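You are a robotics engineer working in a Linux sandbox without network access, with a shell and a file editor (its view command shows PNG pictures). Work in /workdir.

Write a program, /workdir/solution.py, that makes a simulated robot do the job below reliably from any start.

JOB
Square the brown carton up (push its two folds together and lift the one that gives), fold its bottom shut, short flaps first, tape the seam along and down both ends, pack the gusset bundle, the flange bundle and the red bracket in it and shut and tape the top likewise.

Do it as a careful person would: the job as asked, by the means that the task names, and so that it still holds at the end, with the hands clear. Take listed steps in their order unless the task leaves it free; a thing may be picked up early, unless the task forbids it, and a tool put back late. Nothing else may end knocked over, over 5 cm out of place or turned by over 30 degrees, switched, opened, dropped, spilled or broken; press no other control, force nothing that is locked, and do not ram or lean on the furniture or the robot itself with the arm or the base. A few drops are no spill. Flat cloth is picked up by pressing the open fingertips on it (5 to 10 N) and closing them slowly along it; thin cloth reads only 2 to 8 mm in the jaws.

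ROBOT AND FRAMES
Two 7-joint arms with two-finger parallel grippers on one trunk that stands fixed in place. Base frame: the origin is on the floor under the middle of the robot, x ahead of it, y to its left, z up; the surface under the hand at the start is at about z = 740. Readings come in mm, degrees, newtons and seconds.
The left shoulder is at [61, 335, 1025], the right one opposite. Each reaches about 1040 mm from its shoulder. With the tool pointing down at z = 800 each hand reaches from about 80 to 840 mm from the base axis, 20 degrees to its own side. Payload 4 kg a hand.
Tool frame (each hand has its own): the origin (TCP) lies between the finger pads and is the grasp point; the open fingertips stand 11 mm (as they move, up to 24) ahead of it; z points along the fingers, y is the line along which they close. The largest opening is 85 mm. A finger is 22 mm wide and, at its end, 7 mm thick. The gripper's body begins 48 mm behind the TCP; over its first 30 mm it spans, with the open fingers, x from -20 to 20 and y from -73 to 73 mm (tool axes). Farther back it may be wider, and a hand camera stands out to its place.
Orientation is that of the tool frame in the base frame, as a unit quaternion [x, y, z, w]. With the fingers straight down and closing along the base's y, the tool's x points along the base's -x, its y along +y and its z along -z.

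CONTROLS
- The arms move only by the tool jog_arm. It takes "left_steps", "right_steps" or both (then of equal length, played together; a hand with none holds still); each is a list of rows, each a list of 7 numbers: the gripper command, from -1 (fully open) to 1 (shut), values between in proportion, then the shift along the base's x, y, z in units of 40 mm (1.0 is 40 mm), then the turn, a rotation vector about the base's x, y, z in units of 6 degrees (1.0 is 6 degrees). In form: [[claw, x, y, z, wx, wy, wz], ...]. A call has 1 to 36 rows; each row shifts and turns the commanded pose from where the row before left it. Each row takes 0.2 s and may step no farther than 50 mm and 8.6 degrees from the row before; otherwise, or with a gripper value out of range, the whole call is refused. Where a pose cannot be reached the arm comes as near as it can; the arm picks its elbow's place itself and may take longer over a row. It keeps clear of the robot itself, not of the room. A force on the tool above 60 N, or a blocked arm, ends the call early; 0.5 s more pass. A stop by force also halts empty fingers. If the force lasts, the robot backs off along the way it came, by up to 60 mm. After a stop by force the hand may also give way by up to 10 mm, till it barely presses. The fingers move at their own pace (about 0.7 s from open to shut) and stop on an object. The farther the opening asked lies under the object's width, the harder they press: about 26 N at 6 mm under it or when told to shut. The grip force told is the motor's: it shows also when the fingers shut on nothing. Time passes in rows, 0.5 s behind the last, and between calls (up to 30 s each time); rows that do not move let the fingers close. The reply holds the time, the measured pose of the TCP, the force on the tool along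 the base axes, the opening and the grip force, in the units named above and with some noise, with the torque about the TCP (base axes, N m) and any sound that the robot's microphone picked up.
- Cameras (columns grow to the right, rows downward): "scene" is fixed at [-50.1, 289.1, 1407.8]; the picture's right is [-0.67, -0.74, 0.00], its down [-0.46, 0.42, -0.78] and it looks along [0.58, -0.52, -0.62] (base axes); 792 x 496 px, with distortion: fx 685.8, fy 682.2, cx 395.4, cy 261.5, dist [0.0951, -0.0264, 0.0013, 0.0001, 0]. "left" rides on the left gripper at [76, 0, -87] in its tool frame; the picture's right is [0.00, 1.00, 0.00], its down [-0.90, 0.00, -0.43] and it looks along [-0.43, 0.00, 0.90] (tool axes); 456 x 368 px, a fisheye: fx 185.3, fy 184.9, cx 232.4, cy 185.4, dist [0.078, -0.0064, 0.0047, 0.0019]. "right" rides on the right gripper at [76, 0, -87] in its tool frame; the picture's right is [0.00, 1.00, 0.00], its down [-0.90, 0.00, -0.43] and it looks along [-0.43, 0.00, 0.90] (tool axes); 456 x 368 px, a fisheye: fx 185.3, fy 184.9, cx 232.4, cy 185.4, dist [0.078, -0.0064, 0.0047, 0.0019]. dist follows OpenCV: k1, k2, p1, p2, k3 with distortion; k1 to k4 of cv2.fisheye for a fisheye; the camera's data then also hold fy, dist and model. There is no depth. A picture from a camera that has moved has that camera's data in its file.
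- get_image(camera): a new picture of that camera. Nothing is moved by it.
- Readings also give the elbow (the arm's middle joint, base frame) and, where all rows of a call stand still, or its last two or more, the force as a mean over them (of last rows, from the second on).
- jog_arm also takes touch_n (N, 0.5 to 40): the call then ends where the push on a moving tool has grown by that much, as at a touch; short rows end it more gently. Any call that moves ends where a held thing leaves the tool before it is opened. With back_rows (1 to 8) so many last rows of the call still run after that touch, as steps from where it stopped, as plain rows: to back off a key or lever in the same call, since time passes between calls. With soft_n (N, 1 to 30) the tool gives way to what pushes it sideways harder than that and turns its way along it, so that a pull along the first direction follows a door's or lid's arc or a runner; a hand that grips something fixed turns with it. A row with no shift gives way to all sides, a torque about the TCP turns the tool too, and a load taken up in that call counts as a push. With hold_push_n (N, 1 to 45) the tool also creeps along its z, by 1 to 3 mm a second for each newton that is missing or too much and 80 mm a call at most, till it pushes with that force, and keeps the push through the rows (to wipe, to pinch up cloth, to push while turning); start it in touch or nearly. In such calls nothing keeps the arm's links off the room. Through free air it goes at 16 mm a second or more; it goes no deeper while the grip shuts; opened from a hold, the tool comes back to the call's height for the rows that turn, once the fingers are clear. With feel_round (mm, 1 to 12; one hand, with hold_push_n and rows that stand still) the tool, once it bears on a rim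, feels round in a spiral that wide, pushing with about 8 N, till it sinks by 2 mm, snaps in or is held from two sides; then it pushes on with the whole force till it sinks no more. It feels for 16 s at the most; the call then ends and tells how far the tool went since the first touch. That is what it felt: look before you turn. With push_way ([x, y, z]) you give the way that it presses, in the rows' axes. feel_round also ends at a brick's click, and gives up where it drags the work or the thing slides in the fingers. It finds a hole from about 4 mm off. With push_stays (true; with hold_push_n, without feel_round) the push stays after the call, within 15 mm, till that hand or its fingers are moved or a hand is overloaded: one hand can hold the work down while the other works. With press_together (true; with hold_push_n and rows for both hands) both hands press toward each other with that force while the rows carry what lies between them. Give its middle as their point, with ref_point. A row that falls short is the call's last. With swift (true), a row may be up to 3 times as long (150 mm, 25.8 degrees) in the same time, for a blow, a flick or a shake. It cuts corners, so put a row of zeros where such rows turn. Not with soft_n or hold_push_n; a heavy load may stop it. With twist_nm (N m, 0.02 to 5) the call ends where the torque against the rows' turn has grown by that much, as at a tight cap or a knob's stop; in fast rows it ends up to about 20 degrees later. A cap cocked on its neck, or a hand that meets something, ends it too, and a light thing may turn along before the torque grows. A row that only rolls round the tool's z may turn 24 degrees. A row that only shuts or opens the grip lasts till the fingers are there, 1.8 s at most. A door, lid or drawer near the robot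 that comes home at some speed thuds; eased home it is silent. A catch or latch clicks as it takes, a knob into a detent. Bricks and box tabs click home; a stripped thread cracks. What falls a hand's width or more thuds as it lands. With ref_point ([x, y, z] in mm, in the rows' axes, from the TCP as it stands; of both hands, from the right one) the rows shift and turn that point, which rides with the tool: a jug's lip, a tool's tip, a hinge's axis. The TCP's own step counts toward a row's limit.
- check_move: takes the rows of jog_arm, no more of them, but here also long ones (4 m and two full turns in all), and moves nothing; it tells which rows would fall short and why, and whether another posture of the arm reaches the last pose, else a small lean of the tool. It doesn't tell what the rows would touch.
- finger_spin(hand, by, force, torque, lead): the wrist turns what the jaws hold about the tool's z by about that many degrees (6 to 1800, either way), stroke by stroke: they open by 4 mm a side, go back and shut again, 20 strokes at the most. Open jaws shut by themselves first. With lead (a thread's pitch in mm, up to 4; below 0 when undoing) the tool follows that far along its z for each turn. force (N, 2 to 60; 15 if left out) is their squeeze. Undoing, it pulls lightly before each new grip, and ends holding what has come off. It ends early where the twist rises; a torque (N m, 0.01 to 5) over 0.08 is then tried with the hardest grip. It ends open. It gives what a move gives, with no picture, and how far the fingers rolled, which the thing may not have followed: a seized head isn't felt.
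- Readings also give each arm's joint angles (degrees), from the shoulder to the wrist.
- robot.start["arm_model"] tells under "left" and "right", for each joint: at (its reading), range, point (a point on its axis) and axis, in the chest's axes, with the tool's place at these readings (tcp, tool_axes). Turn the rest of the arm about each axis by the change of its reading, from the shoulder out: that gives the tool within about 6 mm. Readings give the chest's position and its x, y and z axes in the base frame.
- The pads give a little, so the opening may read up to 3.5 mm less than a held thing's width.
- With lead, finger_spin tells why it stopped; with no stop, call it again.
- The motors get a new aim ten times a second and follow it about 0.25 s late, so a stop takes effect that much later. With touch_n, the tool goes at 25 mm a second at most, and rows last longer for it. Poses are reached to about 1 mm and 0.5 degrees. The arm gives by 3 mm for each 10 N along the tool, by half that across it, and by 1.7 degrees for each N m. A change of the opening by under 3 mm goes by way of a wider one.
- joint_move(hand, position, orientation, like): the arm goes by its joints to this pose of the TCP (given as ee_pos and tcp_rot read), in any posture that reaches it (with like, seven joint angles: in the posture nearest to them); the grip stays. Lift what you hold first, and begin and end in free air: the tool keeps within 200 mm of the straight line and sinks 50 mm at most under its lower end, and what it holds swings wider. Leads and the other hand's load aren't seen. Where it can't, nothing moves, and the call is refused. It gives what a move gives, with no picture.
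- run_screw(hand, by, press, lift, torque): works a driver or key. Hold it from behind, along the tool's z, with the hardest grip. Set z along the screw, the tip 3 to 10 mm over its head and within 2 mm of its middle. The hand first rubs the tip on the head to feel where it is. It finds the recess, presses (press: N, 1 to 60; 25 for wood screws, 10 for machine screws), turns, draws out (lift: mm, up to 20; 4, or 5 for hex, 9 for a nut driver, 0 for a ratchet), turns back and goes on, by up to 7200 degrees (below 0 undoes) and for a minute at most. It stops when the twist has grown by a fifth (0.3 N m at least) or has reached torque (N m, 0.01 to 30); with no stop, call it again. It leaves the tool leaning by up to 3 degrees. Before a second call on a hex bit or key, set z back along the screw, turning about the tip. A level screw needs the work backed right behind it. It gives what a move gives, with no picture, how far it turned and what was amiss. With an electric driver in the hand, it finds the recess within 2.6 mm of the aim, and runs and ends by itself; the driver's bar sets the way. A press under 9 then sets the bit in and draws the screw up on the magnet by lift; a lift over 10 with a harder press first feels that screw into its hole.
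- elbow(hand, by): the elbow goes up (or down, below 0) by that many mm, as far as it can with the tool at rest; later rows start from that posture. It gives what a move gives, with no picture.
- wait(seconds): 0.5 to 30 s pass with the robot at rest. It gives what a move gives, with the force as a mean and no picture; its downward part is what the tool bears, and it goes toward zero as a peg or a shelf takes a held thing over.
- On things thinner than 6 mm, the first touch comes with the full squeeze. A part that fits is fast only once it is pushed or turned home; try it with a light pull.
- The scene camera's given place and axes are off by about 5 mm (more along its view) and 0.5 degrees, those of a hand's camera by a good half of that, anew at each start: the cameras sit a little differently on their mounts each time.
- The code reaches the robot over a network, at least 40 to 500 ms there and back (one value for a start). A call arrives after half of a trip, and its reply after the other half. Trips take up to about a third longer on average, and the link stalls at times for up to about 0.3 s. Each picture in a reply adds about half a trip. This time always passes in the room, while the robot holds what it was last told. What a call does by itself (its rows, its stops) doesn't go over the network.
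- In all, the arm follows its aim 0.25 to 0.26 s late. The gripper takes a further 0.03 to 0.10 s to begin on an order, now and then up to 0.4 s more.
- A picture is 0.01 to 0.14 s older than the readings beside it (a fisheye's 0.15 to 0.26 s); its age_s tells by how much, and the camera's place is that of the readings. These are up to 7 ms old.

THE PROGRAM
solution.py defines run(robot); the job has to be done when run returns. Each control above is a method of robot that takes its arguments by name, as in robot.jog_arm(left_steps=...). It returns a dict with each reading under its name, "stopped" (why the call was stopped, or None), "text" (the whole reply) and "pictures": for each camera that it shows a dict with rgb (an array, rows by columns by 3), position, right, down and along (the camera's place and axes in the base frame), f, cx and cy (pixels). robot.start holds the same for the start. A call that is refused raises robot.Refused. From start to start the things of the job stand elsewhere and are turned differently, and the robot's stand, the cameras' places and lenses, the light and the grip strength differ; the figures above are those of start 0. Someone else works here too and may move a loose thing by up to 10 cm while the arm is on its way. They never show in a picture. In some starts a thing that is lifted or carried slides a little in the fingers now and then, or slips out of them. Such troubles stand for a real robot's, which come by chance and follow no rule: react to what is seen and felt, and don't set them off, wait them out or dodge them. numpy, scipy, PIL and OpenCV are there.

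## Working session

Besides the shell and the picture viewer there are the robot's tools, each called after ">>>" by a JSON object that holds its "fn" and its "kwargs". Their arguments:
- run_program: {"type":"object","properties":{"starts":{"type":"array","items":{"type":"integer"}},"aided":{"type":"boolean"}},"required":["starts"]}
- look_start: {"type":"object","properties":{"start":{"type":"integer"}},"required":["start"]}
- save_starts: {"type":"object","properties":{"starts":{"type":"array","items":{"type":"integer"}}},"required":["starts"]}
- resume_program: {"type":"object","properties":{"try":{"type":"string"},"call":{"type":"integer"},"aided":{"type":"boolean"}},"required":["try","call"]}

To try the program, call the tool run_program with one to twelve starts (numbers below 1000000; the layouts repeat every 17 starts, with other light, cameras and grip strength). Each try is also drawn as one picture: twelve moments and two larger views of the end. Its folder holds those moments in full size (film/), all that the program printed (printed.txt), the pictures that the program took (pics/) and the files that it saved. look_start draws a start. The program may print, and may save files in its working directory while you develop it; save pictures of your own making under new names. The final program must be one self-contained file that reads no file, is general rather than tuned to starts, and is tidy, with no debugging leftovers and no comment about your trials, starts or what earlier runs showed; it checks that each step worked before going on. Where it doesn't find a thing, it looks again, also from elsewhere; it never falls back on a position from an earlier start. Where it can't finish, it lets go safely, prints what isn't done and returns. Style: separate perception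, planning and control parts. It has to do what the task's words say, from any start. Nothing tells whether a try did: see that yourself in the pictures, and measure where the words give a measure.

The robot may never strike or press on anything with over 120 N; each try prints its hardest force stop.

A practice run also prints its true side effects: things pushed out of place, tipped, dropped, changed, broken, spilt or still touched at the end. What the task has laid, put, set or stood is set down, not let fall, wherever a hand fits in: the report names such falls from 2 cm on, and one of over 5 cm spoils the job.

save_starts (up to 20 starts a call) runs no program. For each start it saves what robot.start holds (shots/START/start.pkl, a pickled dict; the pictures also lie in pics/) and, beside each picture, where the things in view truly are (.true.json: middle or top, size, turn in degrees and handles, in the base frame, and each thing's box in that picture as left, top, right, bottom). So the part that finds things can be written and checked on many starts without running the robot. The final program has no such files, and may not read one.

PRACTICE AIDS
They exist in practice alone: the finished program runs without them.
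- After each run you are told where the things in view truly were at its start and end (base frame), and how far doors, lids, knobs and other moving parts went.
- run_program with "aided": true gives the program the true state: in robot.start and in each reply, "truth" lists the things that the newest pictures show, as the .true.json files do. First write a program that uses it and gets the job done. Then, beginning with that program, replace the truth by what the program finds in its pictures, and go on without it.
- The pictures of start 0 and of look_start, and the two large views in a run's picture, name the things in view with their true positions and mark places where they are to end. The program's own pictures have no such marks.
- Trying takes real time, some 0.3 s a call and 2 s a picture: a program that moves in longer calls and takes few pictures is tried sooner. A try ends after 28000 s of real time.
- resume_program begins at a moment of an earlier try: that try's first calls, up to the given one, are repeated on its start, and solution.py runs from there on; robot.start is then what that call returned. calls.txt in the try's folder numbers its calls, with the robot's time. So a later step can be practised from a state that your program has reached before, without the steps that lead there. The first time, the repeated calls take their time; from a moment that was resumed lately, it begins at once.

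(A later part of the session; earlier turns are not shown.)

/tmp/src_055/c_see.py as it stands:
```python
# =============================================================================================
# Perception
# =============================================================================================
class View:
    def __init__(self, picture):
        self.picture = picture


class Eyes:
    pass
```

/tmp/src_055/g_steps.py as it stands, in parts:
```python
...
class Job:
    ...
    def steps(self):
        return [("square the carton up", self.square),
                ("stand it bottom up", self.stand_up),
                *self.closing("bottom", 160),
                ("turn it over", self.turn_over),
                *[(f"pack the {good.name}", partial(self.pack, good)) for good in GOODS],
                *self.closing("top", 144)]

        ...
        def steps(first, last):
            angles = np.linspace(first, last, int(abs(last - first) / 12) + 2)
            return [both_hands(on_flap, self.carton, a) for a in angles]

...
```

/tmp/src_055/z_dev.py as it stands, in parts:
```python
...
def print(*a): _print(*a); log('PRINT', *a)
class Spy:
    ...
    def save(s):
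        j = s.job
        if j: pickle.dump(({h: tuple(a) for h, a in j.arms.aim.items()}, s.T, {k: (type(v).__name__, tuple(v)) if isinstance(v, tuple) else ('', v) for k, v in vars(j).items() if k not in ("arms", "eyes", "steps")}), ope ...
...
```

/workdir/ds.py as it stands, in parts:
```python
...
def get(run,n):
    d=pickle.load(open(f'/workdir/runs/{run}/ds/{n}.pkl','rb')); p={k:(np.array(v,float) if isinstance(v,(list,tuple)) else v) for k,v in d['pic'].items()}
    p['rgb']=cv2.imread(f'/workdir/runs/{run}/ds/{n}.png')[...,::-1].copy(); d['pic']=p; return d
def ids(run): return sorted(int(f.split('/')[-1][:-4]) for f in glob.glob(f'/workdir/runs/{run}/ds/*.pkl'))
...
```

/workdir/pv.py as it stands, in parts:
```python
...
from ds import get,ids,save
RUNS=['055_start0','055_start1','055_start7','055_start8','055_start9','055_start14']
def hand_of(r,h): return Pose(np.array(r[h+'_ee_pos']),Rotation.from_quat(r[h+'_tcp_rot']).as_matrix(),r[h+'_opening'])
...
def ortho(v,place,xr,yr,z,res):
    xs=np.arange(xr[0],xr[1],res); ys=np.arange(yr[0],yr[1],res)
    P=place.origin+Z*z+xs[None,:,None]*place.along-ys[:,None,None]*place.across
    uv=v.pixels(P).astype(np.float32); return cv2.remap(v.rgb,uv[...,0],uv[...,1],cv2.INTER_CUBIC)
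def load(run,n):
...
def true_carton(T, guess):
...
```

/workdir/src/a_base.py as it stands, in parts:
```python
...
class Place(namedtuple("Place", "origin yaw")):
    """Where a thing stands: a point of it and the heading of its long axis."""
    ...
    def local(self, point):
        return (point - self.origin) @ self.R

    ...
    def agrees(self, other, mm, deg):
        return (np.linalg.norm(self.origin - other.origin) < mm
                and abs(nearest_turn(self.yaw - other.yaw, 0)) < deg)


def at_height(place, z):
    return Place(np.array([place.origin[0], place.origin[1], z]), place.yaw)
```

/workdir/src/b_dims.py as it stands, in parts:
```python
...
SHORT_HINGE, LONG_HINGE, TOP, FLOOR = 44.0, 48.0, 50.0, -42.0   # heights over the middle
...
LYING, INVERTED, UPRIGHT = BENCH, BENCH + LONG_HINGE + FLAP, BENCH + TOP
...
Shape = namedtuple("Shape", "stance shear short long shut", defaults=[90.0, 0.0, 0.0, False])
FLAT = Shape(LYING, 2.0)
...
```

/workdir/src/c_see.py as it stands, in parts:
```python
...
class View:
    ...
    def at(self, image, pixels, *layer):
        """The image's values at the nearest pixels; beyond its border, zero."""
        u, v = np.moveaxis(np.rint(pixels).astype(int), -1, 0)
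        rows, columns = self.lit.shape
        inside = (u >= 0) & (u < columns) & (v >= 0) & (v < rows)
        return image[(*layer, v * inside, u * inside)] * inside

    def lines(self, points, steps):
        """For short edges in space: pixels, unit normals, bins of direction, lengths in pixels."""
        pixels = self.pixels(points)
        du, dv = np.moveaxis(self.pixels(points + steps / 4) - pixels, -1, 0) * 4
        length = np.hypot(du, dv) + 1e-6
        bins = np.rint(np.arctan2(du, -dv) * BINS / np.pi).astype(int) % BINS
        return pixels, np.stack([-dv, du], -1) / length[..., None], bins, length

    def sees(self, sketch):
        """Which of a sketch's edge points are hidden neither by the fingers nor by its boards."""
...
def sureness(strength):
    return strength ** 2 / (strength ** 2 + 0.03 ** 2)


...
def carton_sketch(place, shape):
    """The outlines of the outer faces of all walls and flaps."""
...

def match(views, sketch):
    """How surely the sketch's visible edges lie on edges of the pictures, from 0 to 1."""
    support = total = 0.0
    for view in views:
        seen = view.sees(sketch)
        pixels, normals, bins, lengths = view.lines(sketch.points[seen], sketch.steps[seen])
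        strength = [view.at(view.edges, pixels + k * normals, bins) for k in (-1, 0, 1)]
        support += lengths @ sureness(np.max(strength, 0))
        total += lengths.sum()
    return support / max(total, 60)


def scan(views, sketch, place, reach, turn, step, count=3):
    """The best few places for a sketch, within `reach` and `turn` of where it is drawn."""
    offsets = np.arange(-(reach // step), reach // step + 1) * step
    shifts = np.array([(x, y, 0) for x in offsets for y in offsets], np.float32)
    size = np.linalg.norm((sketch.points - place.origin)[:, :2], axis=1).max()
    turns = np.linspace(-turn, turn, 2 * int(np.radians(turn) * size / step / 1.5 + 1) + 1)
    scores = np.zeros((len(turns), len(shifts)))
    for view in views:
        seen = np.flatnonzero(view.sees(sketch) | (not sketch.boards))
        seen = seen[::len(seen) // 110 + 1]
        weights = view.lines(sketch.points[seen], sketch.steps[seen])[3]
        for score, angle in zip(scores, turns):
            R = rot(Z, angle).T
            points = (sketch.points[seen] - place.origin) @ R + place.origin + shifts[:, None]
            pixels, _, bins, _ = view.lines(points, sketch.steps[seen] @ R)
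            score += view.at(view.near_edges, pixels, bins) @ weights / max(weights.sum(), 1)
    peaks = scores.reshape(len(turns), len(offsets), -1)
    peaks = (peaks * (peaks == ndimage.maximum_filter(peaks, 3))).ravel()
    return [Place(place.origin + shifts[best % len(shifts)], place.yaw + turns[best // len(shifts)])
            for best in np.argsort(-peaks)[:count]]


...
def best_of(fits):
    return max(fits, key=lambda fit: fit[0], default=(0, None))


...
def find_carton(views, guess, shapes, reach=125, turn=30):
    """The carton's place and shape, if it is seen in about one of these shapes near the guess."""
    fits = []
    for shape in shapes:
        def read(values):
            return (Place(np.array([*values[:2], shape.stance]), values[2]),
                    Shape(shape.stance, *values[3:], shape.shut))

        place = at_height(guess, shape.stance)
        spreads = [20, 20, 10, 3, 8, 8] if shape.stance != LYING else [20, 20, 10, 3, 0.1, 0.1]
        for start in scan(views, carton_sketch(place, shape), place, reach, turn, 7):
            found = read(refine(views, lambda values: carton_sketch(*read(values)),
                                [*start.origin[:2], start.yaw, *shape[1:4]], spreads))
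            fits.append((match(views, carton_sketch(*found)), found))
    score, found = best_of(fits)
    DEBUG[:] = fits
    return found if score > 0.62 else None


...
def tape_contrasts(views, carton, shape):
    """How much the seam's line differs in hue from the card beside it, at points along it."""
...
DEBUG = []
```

```bash
cd /workdir; cat ds.py; cat > /tmp/l.py <<'E'
exec(open('/workdir/pv.py').read())
for run in RUNS[-1:]:
  for n in ids(run):
    d=get(run,n)
    print(n,d['camera'],d['tag'][:70],np.round(d['pic']['position']),np.round(d['pic']['along'],1),d['shape'],[k for k in d['truth'] if 'wall' not in k and 'flap' not in k])
E
python3 /tmp/l.py | cut -c1-220
```

```text
import pickle,glob,cv2,numpy as np
from cam import *
np.set_printoptions(precision=1,suppress=True,linewidth=200)
def get(run,n):
    d=pickle.load(open(f'/workdir/runs/{run}/ds/{n}.pkl','rb')); p={k:(np.array(v,float) if isinstance(v,(list,tuple)) else v) for k,v in d['pic'].items()}
    p['rgb']=cv2.imread(f'/workdir/runs/{run}/ds/{n}.png')[...,::-1].copy(); d['pic']=p; return d
def ids(run): return sorted(int(f.split('/')[-1][:-4]) for f in glob.glob(f'/workdir/runs/{run}/ds/*.pkl'))
def save(ims,cols,out='/workdir/v/m.png'):
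    h=max(i.shape[0] for i in ims); w=max(i.shape[1] for i in ims); W=np.zeros((h*((len(ims)+cols-1)//cols),w*min(cols,len(ims)),3),np.uint8)
    for k,i in enumerate(ims): W[k//cols*h:k//cols*h+i.shape[0],k%cols*w:k%cols*w+i.shape[1]]=i
    cv2.imwrite(out,W[...,::-1])
4 right search<find_carton<square [ 469. -145. 1161.] [-0.4 -0.2 -0.9] (True, 2.0, 0.0, 0.0) ['brown carton', 'gusset bundle', 'inside', 'flange bundle', 'red bracket', 'green goods tray', 'red tape gun']
9 left carton_stayed<reach_carton<square [433.  81. 951.] [ 0.1 -0.4 -0.9] (True, 2.0, 0.0, 0.0) ['brown carton', 'gusset bundle', 'inside', 'flange bundle', 'red bracket', 'red tape gun', 'green goods tray', 'black plug
10 right carton_stayed<reach_carton<square [ 581. -475.  953.] [-0.1  0.4 -0.9] (True, 2.0, 0.0, 0.0) ['brown carton', 'gusset bundle', 'inside', 'flange bundle', 'red bracket', 'red tape gun']
20 right search<find_carton<square [ 560. -270. 1160.] [-0.4 -0.  -0.9] (True, 2.0, 0.0, 0.0) ['brown carton', 'gusset bundle', 'inside', 'flange bundle', 'red bracket', 'green goods tray']
25 left carton_stayed<reach_carton<carry<stand_up [463. -20. 987.] [ 0.2 -0.8 -0.6] (True, 80.4, 0.0, 0.0) ['brown carton', 'gusset bundle', 'inside', 'flange bundle', 'red bracket', 'red tape gun']
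26 right carton_stayed<reach_carton<carry<stand_up [ 602. -546.  986.] [-0.2  0.8 -0.6] (True, 80.4, 0.0, 0.0) ['brown carton', 'gusset bundle', 'inside', 'flange bundle', 'red bracket', 'red tape gun']
38 right search<find_carton<stand_up [ 469. -186. 1162.] [-0.4 -0.1 -0.9] (True, 80.4, 0.0, 0.0) ['brown carton', 'gusset bundle', 'inside', 'flange bundle', 'red bracket']
41 left carton_stayed<reach_carton<fold<fold_short [ 443.   66. 1119.] [ 0.  -0.8 -0.6] (False, 88.4, 0.0, 0.0) ['brown carton', 'gusset bundle', 'inside', 'flange bundle', 'red bracket', 'red tape gun']
42 right carton_stayed<reach_carton<fold<fold_short [ 453. -457. 1119.] [-0.   0.8 -0.6] (False, 88.4, 0.0, 0.0) ['brown carton', 'gusset bundle', 'inside', 'flange bundle', 'red bracket', 'red tape gun']
51 right search<find_carton<fold_short [ 478. -185. 1162.] [-0.4 -0.1 -0.9] (False, 88.4, 0.0, 0.0) ['brown carton', 'gusset bundle', 'inside', 'flange bundle', 'red bracket']
53 left carton_stayed<reach_carton<fold<fold_long [ 341.  -71. 1096.] [ 0.  -0.9 -0.3] (False, 87.3, 107.0, 0.0) ['brown carton', 'gusset bundle', 'inside', 'flange bundle', 'red bracket']
54 right carton_stayed<reach_carton<fold<fold_long [ 557. -319. 1096.] [-0.   0.9 -0.3] (False, 87.3, 107.0, 0.0) ['brown carton', 'gusset bundle', 'inside', 'flange bundle', 'red bracket', 'carton leaflet']
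63 right search<find_carton<fold_long [ 477. -183. 1161.] [-0.4 -0.1 -0.9] (False, 87.3, 107.0, 0.0) ['brown carton', 'gusset bundle', 'inside', 'flange bundle', 'red bracket', 'green goods tray']
67 left carton_stayed<reach_carton<slide_to<tape [ 427.   44. 1072.] [ 0.2 -0.5 -0.8] (False, 87.4, 98.35, 53.4) ['brown carton', 'gusset bundle', 'inside', 'flange bundle', 'red bracket', 'red tape gun']
68 right carton_stayed<reach_carton<slide_to<tape [ 472. -430. 1074.] [-0.2  0.5 -0.8] (False, 87.4, 98.35, 53.4) ['brown carton', 'gusset bundle', 'inside', 'flange bundle', 'red bracket', 'red tape gun']
79 right search<take_gun<tape [ 499. -564. 1161.] [-0.4  0.2 -0.9] (False, 87.4, 98.35, 53.4) ['brown carton', 'gusset bundle', 'inside', 'flange bundle', 'red bracket', 'red tape gun', 'green goods tray']
83 right take_gun<tape [ 436. -490.  985.] [-0.1  0.  -1. ] (False, 87.4, 98.35, 53.4) ['brown carton', 'gusset bundle', 'inside', 'flange bundle', 'red bracket', 'red tape gun', 'black plug', 'black hose']
91 right see_hold<take_gun<tape [ 513. -502. 1092.] [-0.1  0.  -1. ] (False, 87.4, 98.35, 53.4) ['brown carton', 'gusset bundle', 'inside', 'flange bundle', 'red bracket', 'red tape gun', 'green goods tray', 'black plug'
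93 left carton_stayed<lay_tape<tape [ 416. -215. 1160.] [-0.2  0.4 -0.9] (False, 87.4, 98.35, 53.4) ['brown carton', 'gusset bundle', 'inside', 'flange bundle', 'red bracket', 'red tape gun', 'black plug']
99 right see_hold<lay_tape<tape [ 622. -219. 1063.] [-0.5  0.8 -0.4] (False, 87.4, 98.35, 53.4) ['brown carton', 'gusset bundle', 'inside', 'flange bundle', 'red bracket', 'red tape gun', 'carton leaflet']
144 right see_hold<lay_tape<tape [ 380. -579. 1162.] [-0.3  0.9 -0.3] (False, 87.4, 98.35, 53.4) ['brown carton', 'gusset bundle', 'inside', 'flange bundle', 'red bracket', 'red tape gun', 'green goods tray']
155 right search<find_carton<tape [ 442. -204. 1162.] [-0.4 -0.1 -0.9] (False, 87.4, 98.35, 53.4) ['brown carton', 'gusset bundle', 'inside', 'flange bundle', 'red bracket', 'green goods tray']
160 left carton_stayed<reach_carton<slide_to<reach_carton<carry<turn_over [ 601.  -72. 1074.] [-0.4 -0.4 -0.8] (False, 88.7, 98.3, 90.7) ['brown carton', 'gusset bundle', 'inside', 'flange bundle', 'red bracket', 'carton
161 right carton_stayed<reach_carton<slide_to<reach_carton<carry<turn_over [ 221. -360. 1076.] [ 0.4  0.4 -0.8] (False, 88.7, 98.3, 90.7) ['brown carton', 'gusset bundle', 'inside', 'flange bundle', 'red bracket']
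173 left carton_stayed<reach_carton<carry<turn_over [ 456.   86. 1007.] [-0.1 -0.9 -0.4] (False, 88.7, 98.3, 90.7) ['brown carton', 'gusset bundle', 'inside', 'flange bundle', 'red bracket', 'red tape gun']
174 right carton_stayed<reach_carton<carry<turn_over [ 454. -477. 1007.] [-0.1  0.9 -0.4] (False, 88.7, 98.3, 90.7) ['brown carton', 'gusset bundle', 'inside', 'flange bundle', 'red bracket', 'red tape gun']
186 right search<find_carton<turn_over [ 471. -184. 1162.] [-0.4 -0.1 -0.9] (False, 88.7, 98.3, 90.7) ['brown carton', 'gusset bundle', 'inside', 'flange bundle', 'red bracket']
189 left search<take_good<pack [ 529.  116. 1160.] [-0.4  0.2 -0.9] (False, 88.7, 0.0, 0.9) ['brown carton', 'gusset bundle', 'inside', 'flange bundle', 'red bracket', 'red tape gun', 'green goods tray', 'black plug', 'b
193 left take_good<pack [374. 149. 962.] [-0.   0.4 -0.9] (False, 88.7, 0.0, 0.9) ['brown carton', 'gusset bundle', 'inside', 'flange bundle', 'red bracket', 'green goods tray', 'red tape gun', 'black plug', 'black hose'
199 left carton_stayed<pack [ 496. -192. 1063.] [-0.4 -0.  -0.9] (False, 88.7, 0.0, 0.9) ['brown carton', 'gusset bundle', 'inside', 'flange bundle', 'red bracket']
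206 left pack [ 498. -193. 1064.] [-0.4  0.  -0.9] (False, 88.7, 0.0, 0.9) ['brown carton', 'gusset bundle', 'inside', 'flange bundle', 'red bracket']
209 left search<take_good<pack [ 525.  117. 1161.] [-0.4  0.2 -0.9] (False, 88.7, 0.0, 0.9) ['brown carton', 'gusset bundle', 'inside', 'flange bundle', 'red bracket', 'red tape gun', 'green goods tray', 'black plug', 'b
212 left take_good<pack [469. 131. 960.] [-0.   0.4 -0.9] (False, 88.7, 0.0, 0.9) ['brown carton', 'gusset bundle', 'inside', 'flange bundle', 'red bracket', 'green goods tray', 'red tape gun', 'black plug']
218 left carton_stayed<pack [ 496. -193. 1065.] [-0.4  0.  -0.9] (False, 88.7, 0.0, 0.9) ['brown carton', 'gusset bundle', 'inside', 'flange bundle', 'red bracket']
225 left pack [ 499. -194. 1062.] [-0.4  0.  -0.9] (False, 88.7, 0.0, 0.9) ['brown carton', 'gusset bundle', 'inside', 'flange bundle', 'red bracket']
228 left search<take_good<pack [ 530.  118. 1160.] [-0.4  0.2 -0.9] (False, 88.7, 0.0, 0.9) ['brown carton', 'gusset bundle', 'inside', 'flange bundle', 'red bracket', 'red tape gun', 'green goods tray', 'black plug', 'b
232 left take_good<pack [565. 136. 964.] [-0.   0.4 -0.9] (False, 88.7, 0.0, 0.9) ['brown carton', 'gusset bundle', 'inside', 'flange bundle', 'red bracket', 'green goods tray', 'red tape gun', 'carton leaflet', 'black p
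239 left carton_stayed<pack [ 502. -191. 1068.] [-0.4  0.  -0.9] (False, 88.7, 0.0, 0.9) ['brown carton', 'gusset bundle', 'inside', 'flange bundle', 'red bracket']
246 left pack [ 500. -193. 1070.] [-0.4  0.  -0.9] (False, 88.7, 0.0, 0.9) ['brown carton', 'gusset bundle', 'inside', 'flange bundle', 'red bracket']
250 left carton_stayed<reach_carton<fold<fold_short [ 449.   68. 1046.] [-0.  -0.8 -0.6] (False, 88.7, 0.0, 0.9) ['brown carton', 'gusset bundle', 'inside', 'flange bundle', 'red bracket', 'red tape gun']
251 right carton_stayed<reach_carton<fold<fold_short [ 441. -451. 1045.] [ 0.   0.8 -0.6] (False, 88.7, 0.0, 0.9) ['brown carton', 'gusset bundle', 'inside', 'flange bundle', 'red bracket', 'red tape gun']
260 right search<find_carton<fold_short [ 473. -180. 1161.] [-0.4 -0.1 -0.9] (False, 88.7, 0.0, 0.9) ['brown carton', 'gusset bundle', 'inside', 'flange bundle', 'red bracket', 'green goods tray']
263 left carton_stayed<reach_carton<fold<fold_long [ 338.  -64. 1024.] [-0.  -0.9 -0.3] (False, 88.7, 87.4, -1.2999999999999998) ['brown carton', 'gusset bundle', 'inside', 'flange bundle', 'red bracket']
264 right carton_stayed<reach_carton<fold<fold_long [ 549. -318. 1023.] [ 0.   0.9 -0.3] (False, 88.7, 87.4, -1.2999999999999998) ['brown carton', 'gusset bundle', 'inside', 'flange bundle', 'red bracket']
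274 right search<find_carton<fold_long [ 474. -184. 1162.] [-0.4 -0.1 -0.9] (False, 88.7, 87.4, -1.2999999999999998) ['brown carton', 'gusset bundle', 'inside', 'flange bundle', 'red bracket', 'green goods tray']
278 left carton_stayed<reach_carton<slide_to<tape [ 431.   44. 1002.] [ 0.1 -0.5 -0.8] (False, 88.7, 88.1, 53.2) ['brown carton', 'gusset bundle', 'inside', 'flange bundle', 'red bracket', 'red tape gun']
279 right carton_stayed<reach_carton<slide_to<tape [ 457. -431.  999.] [-0.1  0.5 -0.8] (False, 88.7, 88.1, 53.2) ['brown carton', 'gusset bundle', 'inside', 'flange bundle', 'red bracket', 'red tape gun']
290 right search<take_gun<tape [ 511. -490. 1161.] [-0.4  0.1 -0.9] (False, 88.7, 88.1, 53.2) ['brown carton', 'gusset bundle', 'inside', 'flange bundle', 'red bracket', 'red tape gun', 'green goods tray']
294 right take_gun<tape [ 427. -491.  984.] [-0.1  0.  -1. ] (False, 88.7, 88.1, 53.2) ['brown carton', 'gusset bundle', 'inside', 'flange bundle', 'red bracket', 'red tape gun', 'black plug', 'black hose', 'green goods 
301 right see_hold<take_gun<tape [ 506. -501. 1093.] [-0.1  0.  -1. ] (False, 88.7, 88.1, 53.2) ['brown carton', 'gusset bundle', 'inside', 'flange bundle', 'red bracket', 'red tape gun', 'green goods tray', 'black plug'
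304 left carton_stayed<lay_tape<tape [ 414. -217. 1160.] [-0.2  0.4 -0.9] (False, 88.7, 88.1, 53.2) ['brown carton', 'gusset bundle', 'inside', 'flange bundle', 'red bracket', 'red tape gun']
309 right see_hold<lay_tape<tape [ 623. -213.  986.] [-0.5  0.8 -0.4] (False, 88.7, 88.1, 53.2) ['brown carton', 'gusset bundle', 'inside', 'flange bundle', 'red bracket', 'red tape gun']
343 right see_hold<lay_tape<tape [ 384. -574. 1086.] [-0.3  0.9 -0.3] (False, 88.7, 88.1, 53.2) ['brown carton', 'gusset bundle', 'inside', 'flange bundle', 'red bracket', 'red tape gun', 'green goods tray']
354 right search<find_carton<tape [ 445. -198. 1161.] [-0.4 -0.1 -0.9] (False, 88.7, 88.1, 53.2) ['brown carton', 'gusset bundle', 'inside', 'flange bundle', 'red bracket', 'green goods tray']
```

```bash
cd /workdir; cat > /tmp/p11.py <<'E'
exec(open('/workdir/pv.py').read())
rng=np.random.default_rng(0)
def shapes_for(tag,st):
    if 'square' in tag: return [FLAT,Shape(LYING,45),Shape(LYING,80)]
    if 'stand_up' in tag: return [Shape(INVERTED),Shape(LYING,80)]
    if 'turn_over' in tag: return [Shape(UPRIGHT),Shape(INVERTED,90,90,90,True),Shape(LYING,90,90,90,True)]
    if 'fold_short' in tag: return [Shape(st,90,95),Shape(st,90,45),Shape(st)]
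    if 'fold_long' in tag: return [Shape(st,90,92,53),Shape(st,90,92,15)]
    if 'tape' in tag: return [Shape(st,90,90,90,True),Shape(st,90,92,53)]
for run in RUNS[int(sys.argv[1])::2]:
  for n in ids(run):
    d=get(run,n)
    if not d['tag'].startswith('search<find_carton'): continue
    v=load(run,n); tr=true_carton(v.T,v.guess)
    if not tr: print(run,n,'no truth'); continue
    t0=time.time(); S=shapes_for(d['tag'],tr[1].stance)
    g=Place(tr[0].origin+[*rng.uniform(-70,70,2),0],tr[0].yaw+rng.uniform(-15,15))
    r=find_carton([v],g,S); sc=[max(f[0] for f in DEBUG[3*i:3*i+3]) for i in range(len(S))]
    s,(p,sh)=best_of(DEBUG)
    far=max([f[0] for f in DEBUG if not f[1][0].agrees(at_height(tr[0],f[1][0].origin[2]),12,5)]+[0])
    print(run[4:],n,d['tag'][19:35],'sc',np.round(np.array(sc)*100),'far',round(far,2),'err',tr[0].local(p.origin),round(p.yaw-tr[0].yaw,1),np.array(sh[1:4]),'true',np.array(tr[1][1:4]),f'{time.time()-t0:.1f}s',flush=True)
E
(python3 /tmp/p11.py 0 > /tmp/o0 2>&1 & python3 /tmp/p11.py 1 > /tmp/o1 2>&1; wait); cat /tmp/o0 /tmp/o1
```

```text
start0 3 square sc [82. 39. 46.] far 0.56 err [-3.8  2.5  0. ] 0.5 [ 1.2 -0.   0. ] true [2. 0. 0.] 2.6s
start0 17 square sc [32. 40. 85.] far 0.85 err [-13.6   2.2   0. ] 0.3 [75.5  0.  -0. ] true [80.4  0.   0. ] 2.5s
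start0 37 stand_up sc [74. 58.] far 0.58 err [-3.7  1.2  0. ] -0.1 [89.6  3.   1.9] true [89.4  0.   0.1] 1.2s
start0 50 fold_short sc [88. 60. 54.] far 0.6 err [-2.  -0.7  0. ] -0.0 [ 87.6 100.6   0.4] true [87.8 96.7  0.1] 1.7s
start0 61 fold_long sc [92. 56.] far 0.56 err [-3. -1.  0.] 0.5 [87.4 97.7 55.7] true [87.4 96.6 53.4] 1.1s
start0 168 tape sc [91. 74.] far 0.68 err [ 0.5 -2.2  0. ] -0.2 [88.7 90.  90. ] true [88.3 96.5 90.5] 1.0s
start0 211 reach_carton<car sc [60. 92. 62.] far 0.62 err [-2.9 -1.7  0. ] 0.6 [86.7 90.  90. ] true [88.4 95.4 90.5] 1.4s
start0 240 turn_over sc [74. 88. 67.] far 0.67 err [-2.5 -5.  74. ] -0.3 [91. 90. 90.] true [91.5  0.   0.1] 1.8s
start0 312 fold_short sc [91. 71. 50.] far 0.64 err [-2.5  1.1  0. ] 0.9 [90.7 90.8  1.4] true [91.6 87.4 -1.1] 1.6s
start0 325 fold_long sc [86. 55.] far 0.57 err [-2.5 -0.6  0. ] 0.2 [91.7 84.3 55.3] true [91.6 88.3 53.2] 1.1s
start0 407 tape sc [90. 74.] far 0.6 err [-1.2 -2.   0. ] -0.3 [91.3 90.  90. ] true [91.5 90.  90.3] 1.0s
start7 3 square sc [84. 44. 41.] far 0.67 err [0.8 2.  0. ] 0.7 [ 4. -0.  0.] true [2. 0. 0.] 2.7s
start7 18 square sc [39. 37. 86.] far 0.67 err [-8.8 -0.1  0. ] 0.0 [76.9  0.   0. ] true [80.7  0.   0. ] 2.1s
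start7 36 stand_up sc [82. 58.] far 0.62 err [0.4 2.1 0. ] -0.4 [88.3  1.1  2.1] true [88.1  0.   0.1] 1.4s
start7 49 fold_short sc [91. 68. 61.] far 0.66 err [0.5 0.6 0. ] 0.2 [ 87.5 101.2   1.3] true [87.6 97.6  0.1] 1.6s
start7 60 fold_long sc [93. 57.] far 0.63 err [ 0.7 -0.1  0. ] -0.1 [87.7 96.8 55.4] true [87.7 97.6 53.4] 0.9s
055_start9 3 no truth
Traceback (most recent call last):
  File "/tmp/p11.py", line 14, in <module>
    v=load(run,n); tr=true_carton(v.T,v.guess)
  File "<string>", line 34, in load
  File "<string>", line 11, in mount
  File "<string>", line 7, in hand_of
KeyError: 'scene_ee_pos'
start1 4 square sc [82. 71. 58.] far 0.58 err [-2.4  2.9  0. ] 0.4 [ 1.7 -0.   0. ] true [2. 0. 0.] 2.6s
start1 19 square sc [28. 39. 87.] far 0.47 err [-3.7  0.5  0. ] -0.1 [79.3 -0.   0. ] true [80.6  0.   0. ] 2.1s
start1 37 stand_up sc [76. 58.] far 0.61 err [-2.3  2.2  0. ] 0.6 [90.2  2.  -0.7] true [90.1  0.   0. ] 1.2s
start1 50 fold_short sc [92. 59. 54.] far 0.71 err [-0.1  0.7  0. ] -0.1 [87.6 99.1  1.5] true [87.8 97.7  0. ] 1.6s
start1 62 fold_long sc [92. 68.] far 0.69 err [-0.4 -0.4  0. ] -0.5 [87.6 95.  54.5] true [87.7 97.6 53.4] 1.2s
start1 149 tape sc [90. 64.] far 0.65 err [-0.7 -0.8  0. ] 0.6 [90. 90. 90.] true [89.9 97.7 90.7] 1.1s
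start1 179 turn_over sc [86. 90. 61.] far 0.71 err [-0.1  2.2 74. ] -1.2 [90.3 90.  90. ] true [90.2  0.   0.6] 1.8s
start1 251 fold_short sc [95. 73. 61.] far 0.66 err [-0.5  0.6  0. ] 0.2 [90.  89.4  1.8] true [90.2 87.  -0.6] 1.9s
start1 264 fold_long sc [82. 57.] far 0.57 err [-0.8 -0.1  0. ] 0.1 [90.2 73.6 54.9] true [90.3 87.4 53.3] 1.3s
start1 418 tape sc [91. 79.] far 0.69 err [-0.2 -0.3  0. ] 0.1 [90. 90. 90.] true [90.1 90.  90.3] 1.3s
055_start8 4 no truth
Traceback (most recent call last):
  File "/tmp/p11.py", line 14, in <module>
    v=load(run,n); tr=true_carton(v.T,v.guess)
  File "<string>", line 34, in load
  File "<string>", line 11, in mount
  File "<string>", line 7, in hand_of
KeyError: 'scene_ee_pos'
```

```bash
cd /workdir; python3 - <<'E'
import re
s=open('src/c_see.py').read()
old=s[s.index('def match(views, sketch):'):s.index('def scan(')]
new='''def support(views, sketch):
    """How many pixels of the sketch's edges lie on edges of the pictures, and how many are seen."""
    found = total = 0.0
    for view in views:
        seen = view.sees(sketch)
        pixels, normals, bins, lengths = view.lines(sketch.points[seen], sketch.steps[seen])
        strength = [view.at(view.edges, pixels + k * normals, bins) for k in (-1, 0, 1)]
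        found += lengths @ sureness(np.max(strength, 0))
        total += lengths.sum()
    return found, max(total, 60)


def match(views, sketch):
    return np.divide(*support(views, sketch))


'''
s=s.replace(old,new)
s=s.replace("fits.append((match(views, carton_sketch(*found)), found))","fits.append((match(views, carton_sketch(*found)), found, support(views, carton_sketch(*found))))")
s=s.replace("    score, found = best_of(fits)\n    DEBUG[:] = fits\n    return found if score > 0.62","    score, found, _ = best_of(fits)\n    DEBUG[:] = fits\n    return found if score > 0.62")
open('src/c_see.py','w').write(s)
p=open('/tmp/p11.py').read()
p=p.replace("if not d['tag'].startswith('search<find_carton'): continue","if not d['tag'].startswith('search<find_carton') or d['camera']=='scene': continue")
p=p.replace("s,(p,sh)=best_of(DEBUG)","s,(p,sh),_=best_of(DEBUG); ev=[max(f[2][0]-.55*f[2][1] for f in DEBUG[3*i:3*i+3]) for i in range(len(S))]")
p=p.replace("'far',round(far,2)","'ev',np.round(ev).astype(int),'far',round(far,2)")
p=p.replace("if not tr: print(run,n,'no truth'); continue","if not tr: tr=true_carton(get(run,n+1)['truth'],v.guess) if n+1 in ids(run) else None\n    if not tr: continue")
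open('/tmp/p11.py','w').write(p)
E
(python3 /tmp/p11.py 0 > /tmp/o0 2>&1 & python3 /tmp/p11.py 1 > /tmp/o1 2>&1; wait); cat /tmp/o0 /tmp/o1 | cut -c1-170
```

```text
start0 3 square sc [82. 39. 46.] ev [ 361 -179 -129] far 0.56 err [-3.8  2.5  0. ] 0.5 [ 1.2 -0.   0. ] true [2. 0. 0.] 2.3s
start0 17 square sc [32. 40. 85.] ev [-362 -202  359] far 0.85 err [-13.6   2.2   0. ] 0.3 [75.5  0.  -0. ] true [80.4  0.   0. ] 1.9s
start0 37 stand_up sc [74. 58.] ev [272  31] far 0.58 err [-3.7  1.2  0. ] -0.1 [89.6  3.   1.9] true [89.4  0.   0.1] 1.0s
start0 50 fold_short sc [88. 60. 54.] ev [405  78 -16] far 0.6 err [-2.  -0.7  0. ] -0.0 [ 87.6 100.6   0.4] true [87.8 96.7  0.1] 1.6s
start0 61 fold_long sc [92. 56.] ev [389   8] far 0.56 err [-3. -1.  0.] 0.5 [87.4 97.7 55.7] true [87.4 96.6 53.4] 0.8s
start0 168 tape sc [91. 74.] ev [260 239] far 0.68 err [ 0.5 -2.2  0. ] -0.2 [88.7 90.  90. ] true [88.3 96.5 90.5] 1.1s
start0 211 reach_carton<car sc [60. 92. 62.] ev [ 66 327  51] far 0.62 err [-2.9 -1.7  0. ] 0.6 [86.7 90.  90. ] true [88.4 95.4 90.5] 1.6s
start0 240 turn_over sc [74. 88. 67.] ev [198 251 110] far 0.67 err [-2.5 -5.  74. ] -0.3 [91. 90. 90.] true [91.5  0.   0.1] 1.7s
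start0 312 fold_short sc [91. 71. 50.] ev [351 151 -47] far 0.64 err [-2.5  1.1  0. ] 0.9 [90.7 90.8  1.4] true [91.6 87.4 -1.1] 1.5s
start0 325 fold_long sc [86. 55.] ev [318   0] far 0.57 err [-2.5 -0.6  0. ] 0.2 [91.7 84.3 55.3] true [91.6 88.3 53.2] 1.1s
start0 407 tape sc [90. 74.] ev [216 195] far 0.6 err [-1.2 -2.   0. ] -0.3 [91.3 90.  90. ] true [91.5 90.  90.3] 0.9s
start7 3 square sc [84. 44. 41.] ev [ 405 -138 -159] far 0.67 err [0.8 2.  0. ] 0.7 [ 4. -0.  0.] true [2. 0. 0.] 1.9s
start7 18 square sc [39. 37. 86.] ev [-191 -233  372] far 0.67 err [-8.8 -0.1  0. ] 0.0 [76.9  0.   0. ] true [80.7  0.   0. ] 2.2s
start7 36 stand_up sc [82. 58.] ev [383  31] far 0.62 err [0.4 2.1 0. ] -0.4 [88.3  1.1  2.1] true [88.1  0.   0.1] 1.2s
start7 49 fold_short sc [91. 68. 61.] ev [441 154  92] far 0.66 err [0.5 0.6 0. ] 0.2 [ 87.5 101.2   1.3] true [87.6 97.6  0.1] 1.5s
start7 60 fold_long sc [93. 57.] ev [395  28] far 0.63 err [ 0.7 -0.1  0. ] -0.1 [87.7 96.8 55.4] true [87.7 97.6 53.4] 1.2s
start1 4 square sc [82. 71. 58.] ev [280 147  33] far 0.58 err [-2.4  2.9  0. ] 0.4 [ 1.7 -0.   0. ] true [2. 0. 0.] 1.9s
start1 19 square sc [28. 39. 87.] ev [-357 -170  243] far 0.47 err [-3.7  0.5  0. ] -0.1 [79.3 -0.   0. ] true [80.6  0.   0. ] 1.8s
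start1 37 stand_up sc [76. 58.] ev [289  37] far 0.61 err [-2.3  2.2  0. ] 0.6 [90.2  2.  -0.7] true [90.1  0.   0. ] 1.0s
start1 50 fold_short sc [92. 59. 54.] ev [431  49 -13] far 0.71 err [-0.1  0.7  0. ] -0.1 [87.6 99.1  1.5] true [87.8 97.7  0. ] 1.5s
start1 62 fold_long sc [92. 68.] ev [376 164] far 0.69 err [-0.4 -0.4  0. ] -0.5 [87.6 95.  54.5] true [87.7 97.6 53.4] 0.9s
start1 149 tape sc [90. 64.] ev [245  83] far 0.65 err [-0.7 -0.8  0. ] 0.6 [90. 90. 90.] true [89.9 97.7 90.7] 1.0s
start1 179 turn_over sc [86. 90. 61.] ev [265 268  55] far 0.71 err [-0.1  2.2 74. ] -1.2 [90.3 90.  90. ] true [90.2  0.   0.6] 1.3s
start1 251 fold_short sc [95. 73. 61.] ev [340 153  53] far 0.66 err [-0.5  0.6  0. ] 0.2 [90.  89.4  1.8] true [90.2 87.  -0.6] 1.3s
start1 264 fold_long sc [82. 57.] ev [277  18] far 0.57 err [-0.8 -0.1  0. ] 0.1 [90.2 73.6 54.9] true [90.3 87.4 53.3] 0.9s
start1 418 tape sc [91. 79.] ev [218 200] far 0.69 err [-0.2 -0.3  0. ] 0.1 [90. 90. 90.] true [90.1 90.  90.3] 0.9s
start8 24 square sc [81. 56. 42.] ev [ 272   11 -137] far 0.62 err [-6.9  2.3  0. ] 0.1 [3.7 0.  0. ] true [2. 0. 0.] 2.0s
start8 40 square sc [38. 40. 86.] ev [-203 -198  374] far 0.53 err [-9.4  3.3  0. ] 0.0 [78.6 -0.  -0. ] true [81.7  0.   0. ] 1.8s
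start8 60 stand_up sc [81. 60.] ev [362  64] far 0.6 err [-0.9  3.3  0. ] -0.2 [90.7  1.   1.2] true [89.5  0.   0. ] 1.0s
start8 73 fold_short sc [90. 64. 62.] ev [428 114 108] far 0.64 err [-2.4  2.6  0. ] -0.2 [88.4 98.3  1.1] true [88.4 97.5  0. ] 1.3s
start8 84 fold_long sc [92. 53.] ev [379 -22] far 0.61 err [-2.8  1.1  0. ] -0.2 [88.8 95.6 55.4] true [88.6 97.5 53.5] 1.0s
start8 171 tape sc [91. 64.] ev [267  84] far 0.63 err [-3.  -0.3  0. ] -0.1 [89.6 90.  90. ] true [89.4 97.4 90.7] 1.0s
start8 203 turn_over sc [76. 89. 67.] ev [203 254 108] far 0.67 err [-2.8 -1.8 74. ] -0.6 [90.8 90.  90. ] true [90.5  0.4  0.7] 1.5s
start8 277 fold_short sc [92. 73. 57.] ev [361 170  14] far 0.64 err [-2.7  3.3  0. ] -0.0 [90.4 88.4  0.6] true [90.6 87.1 -0.8] 1.6s
start8 290 fold_long sc [90. 60.] ev [292  41] far 0.6 err [-2.7  2.2  0. ] 0.1 [90.4 91.3 54.9] true [90.6 87.7 53.2] 1.0s
start14 4 square sc [80. 47. 42.] ev [ 346  -93 -162] far 0.55 err [-3.9  3.2  0. ] 0.2 [ 3.5 -0.   0. ] true [2. 0. 0.] 2.0s
start14 20 square sc [39. 37. 84.] ev [-184 -222  343] far 0.71 err [-7.5  1.3  0. ] -0.5 [78.3  0.   0. ] true [80.4  0.   0. ] 1.7s
start14 38 stand_up sc [74. 58.] ev [274  36] far 0.62 err [-0.7  2.9  0. ] -0.2 [90.5  1.1  1.3] true [88.4  0.   0. ] 0.9s
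start14 51 fold_short sc [89. 66. 63.] ev [418 134 121] far 0.61 err [-2.5  2.3  0. ] -0.8 [87.7 98.8  1.3] true [ 87.3 107.    0. ] 1.3s
start14 63 fold_long sc [61. 62.] ev [72 86] far 0.62 err [ -5.3 -66.1   0. ] -0.3 [86.8 97.5 17. ] true [87.4 98.3 53.4] 0.9s
start14 155 tape sc [89. 82.] ev [243 253] far 0.69 err [-3.4 -1.5  0. ] -0.2 [87.1 90.  90. ] true [88.7 98.3 90.7] 0.8s
start14 186 turn_over sc [72. 88. 62.] ev [188 250  63] far 0.69 err [-2.2 -2.4 74. ] 2.0 [89.7 90.  90. ] true [91.3  0.   0.9] 1.4s
start14 260 fold_short sc [92. 71. 57.] ev [368 153  18] far 0.71 err [-2.1  1.   0. ] 0.2 [91.  90.1  0.4] true [91.3 87.4 -1.3] 1.2s
start14 274 fold_long sc [90. 60.] ev [298  44] far 0.59 err [-2.3  0.7  0. ] 0.2 [91.  91.7 55. ] true [91.3 88.1 53.2] 0.9s
start14 354 tape sc [91. 81.] ev [219 220] far 0.65 err [-1.5 -0.9  0. ] -0.2 [91.1 90.  90. ] true [91.2 90.  90.3] 1.0s
```

```bash
cd /workdir; cat > /tmp/p12.py <<'E'
exec(open('/workdir/pv.py').read())
np.set_printoptions(precision=0,suppress=True,linewidth=200)
ims=[]
for run,ns in (('055_start0',(168,407)),('055_start1',(149,418)),('055_start8',(171,)),('055_start14',(155,354,186))):
  for n in ns:
    v=load(run,n); tr=true_carton(v.T,v.guess)
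    r=find_carton([v],tr[0],[Shape(tr[1].stance,90,90,90,True)]) if n!=186 else (at_height(tr[0],INVERTED),tr[1])
    im=ortho(v,r[0],(-140,140),(-100,100),TOP,0.7); cv2.putText(im,f'{run[4:]} {n}',(2,14),0,.5,(255,255,0),1); ims.append(im)
    print(run,n,tape_contrasts([v],*r)*100)
save(ims,4)
E
python3 /tmp/p12.py
```

```text
055_start0 168 [28. 25. 20. 15. 11. 19. 14.  7.  7.  9. 15.  0.  0.  0.  0.  0.  0.]
055_start0 407 [27. 24. 19. 15. 13. 18. 13.  2.  0.  0.  9.  0.  0.  0.  0.  0.  0.]
055_start1 149 [28. 27. 24. 21. 10.  0.  0.  1.  0.  0.  0.  0.  0.  0.  0.  0.  0.]
055_start1 418 [27. 25. 22. 19. 18. 22. 11.  6.  5.  5.  9.  0.  0.  0.  0.  0.  0.]
055_start8 171 [26. 22. 18. 14. 11.  5.  0.  1.  1.  0.  0.  0.  0.  0.  0.  0.  0.]
055_start14 155 [27. 25. 21. 16. 11. 19. 14.  7.  7.  7.  9.  0.  0.  0.  0.  0.  0.]
055_start14 354 [26. 22. 18. 15. 13. 19. 10.  6.  6.  6.  7.  0.  0.  0.  0.  0.  0.]
055_start14 186 [1. 4. 0. 0. 1. 0. 0. 0. 0. 3. 2. 0. 0. 0. 0. 0. 0.]
```

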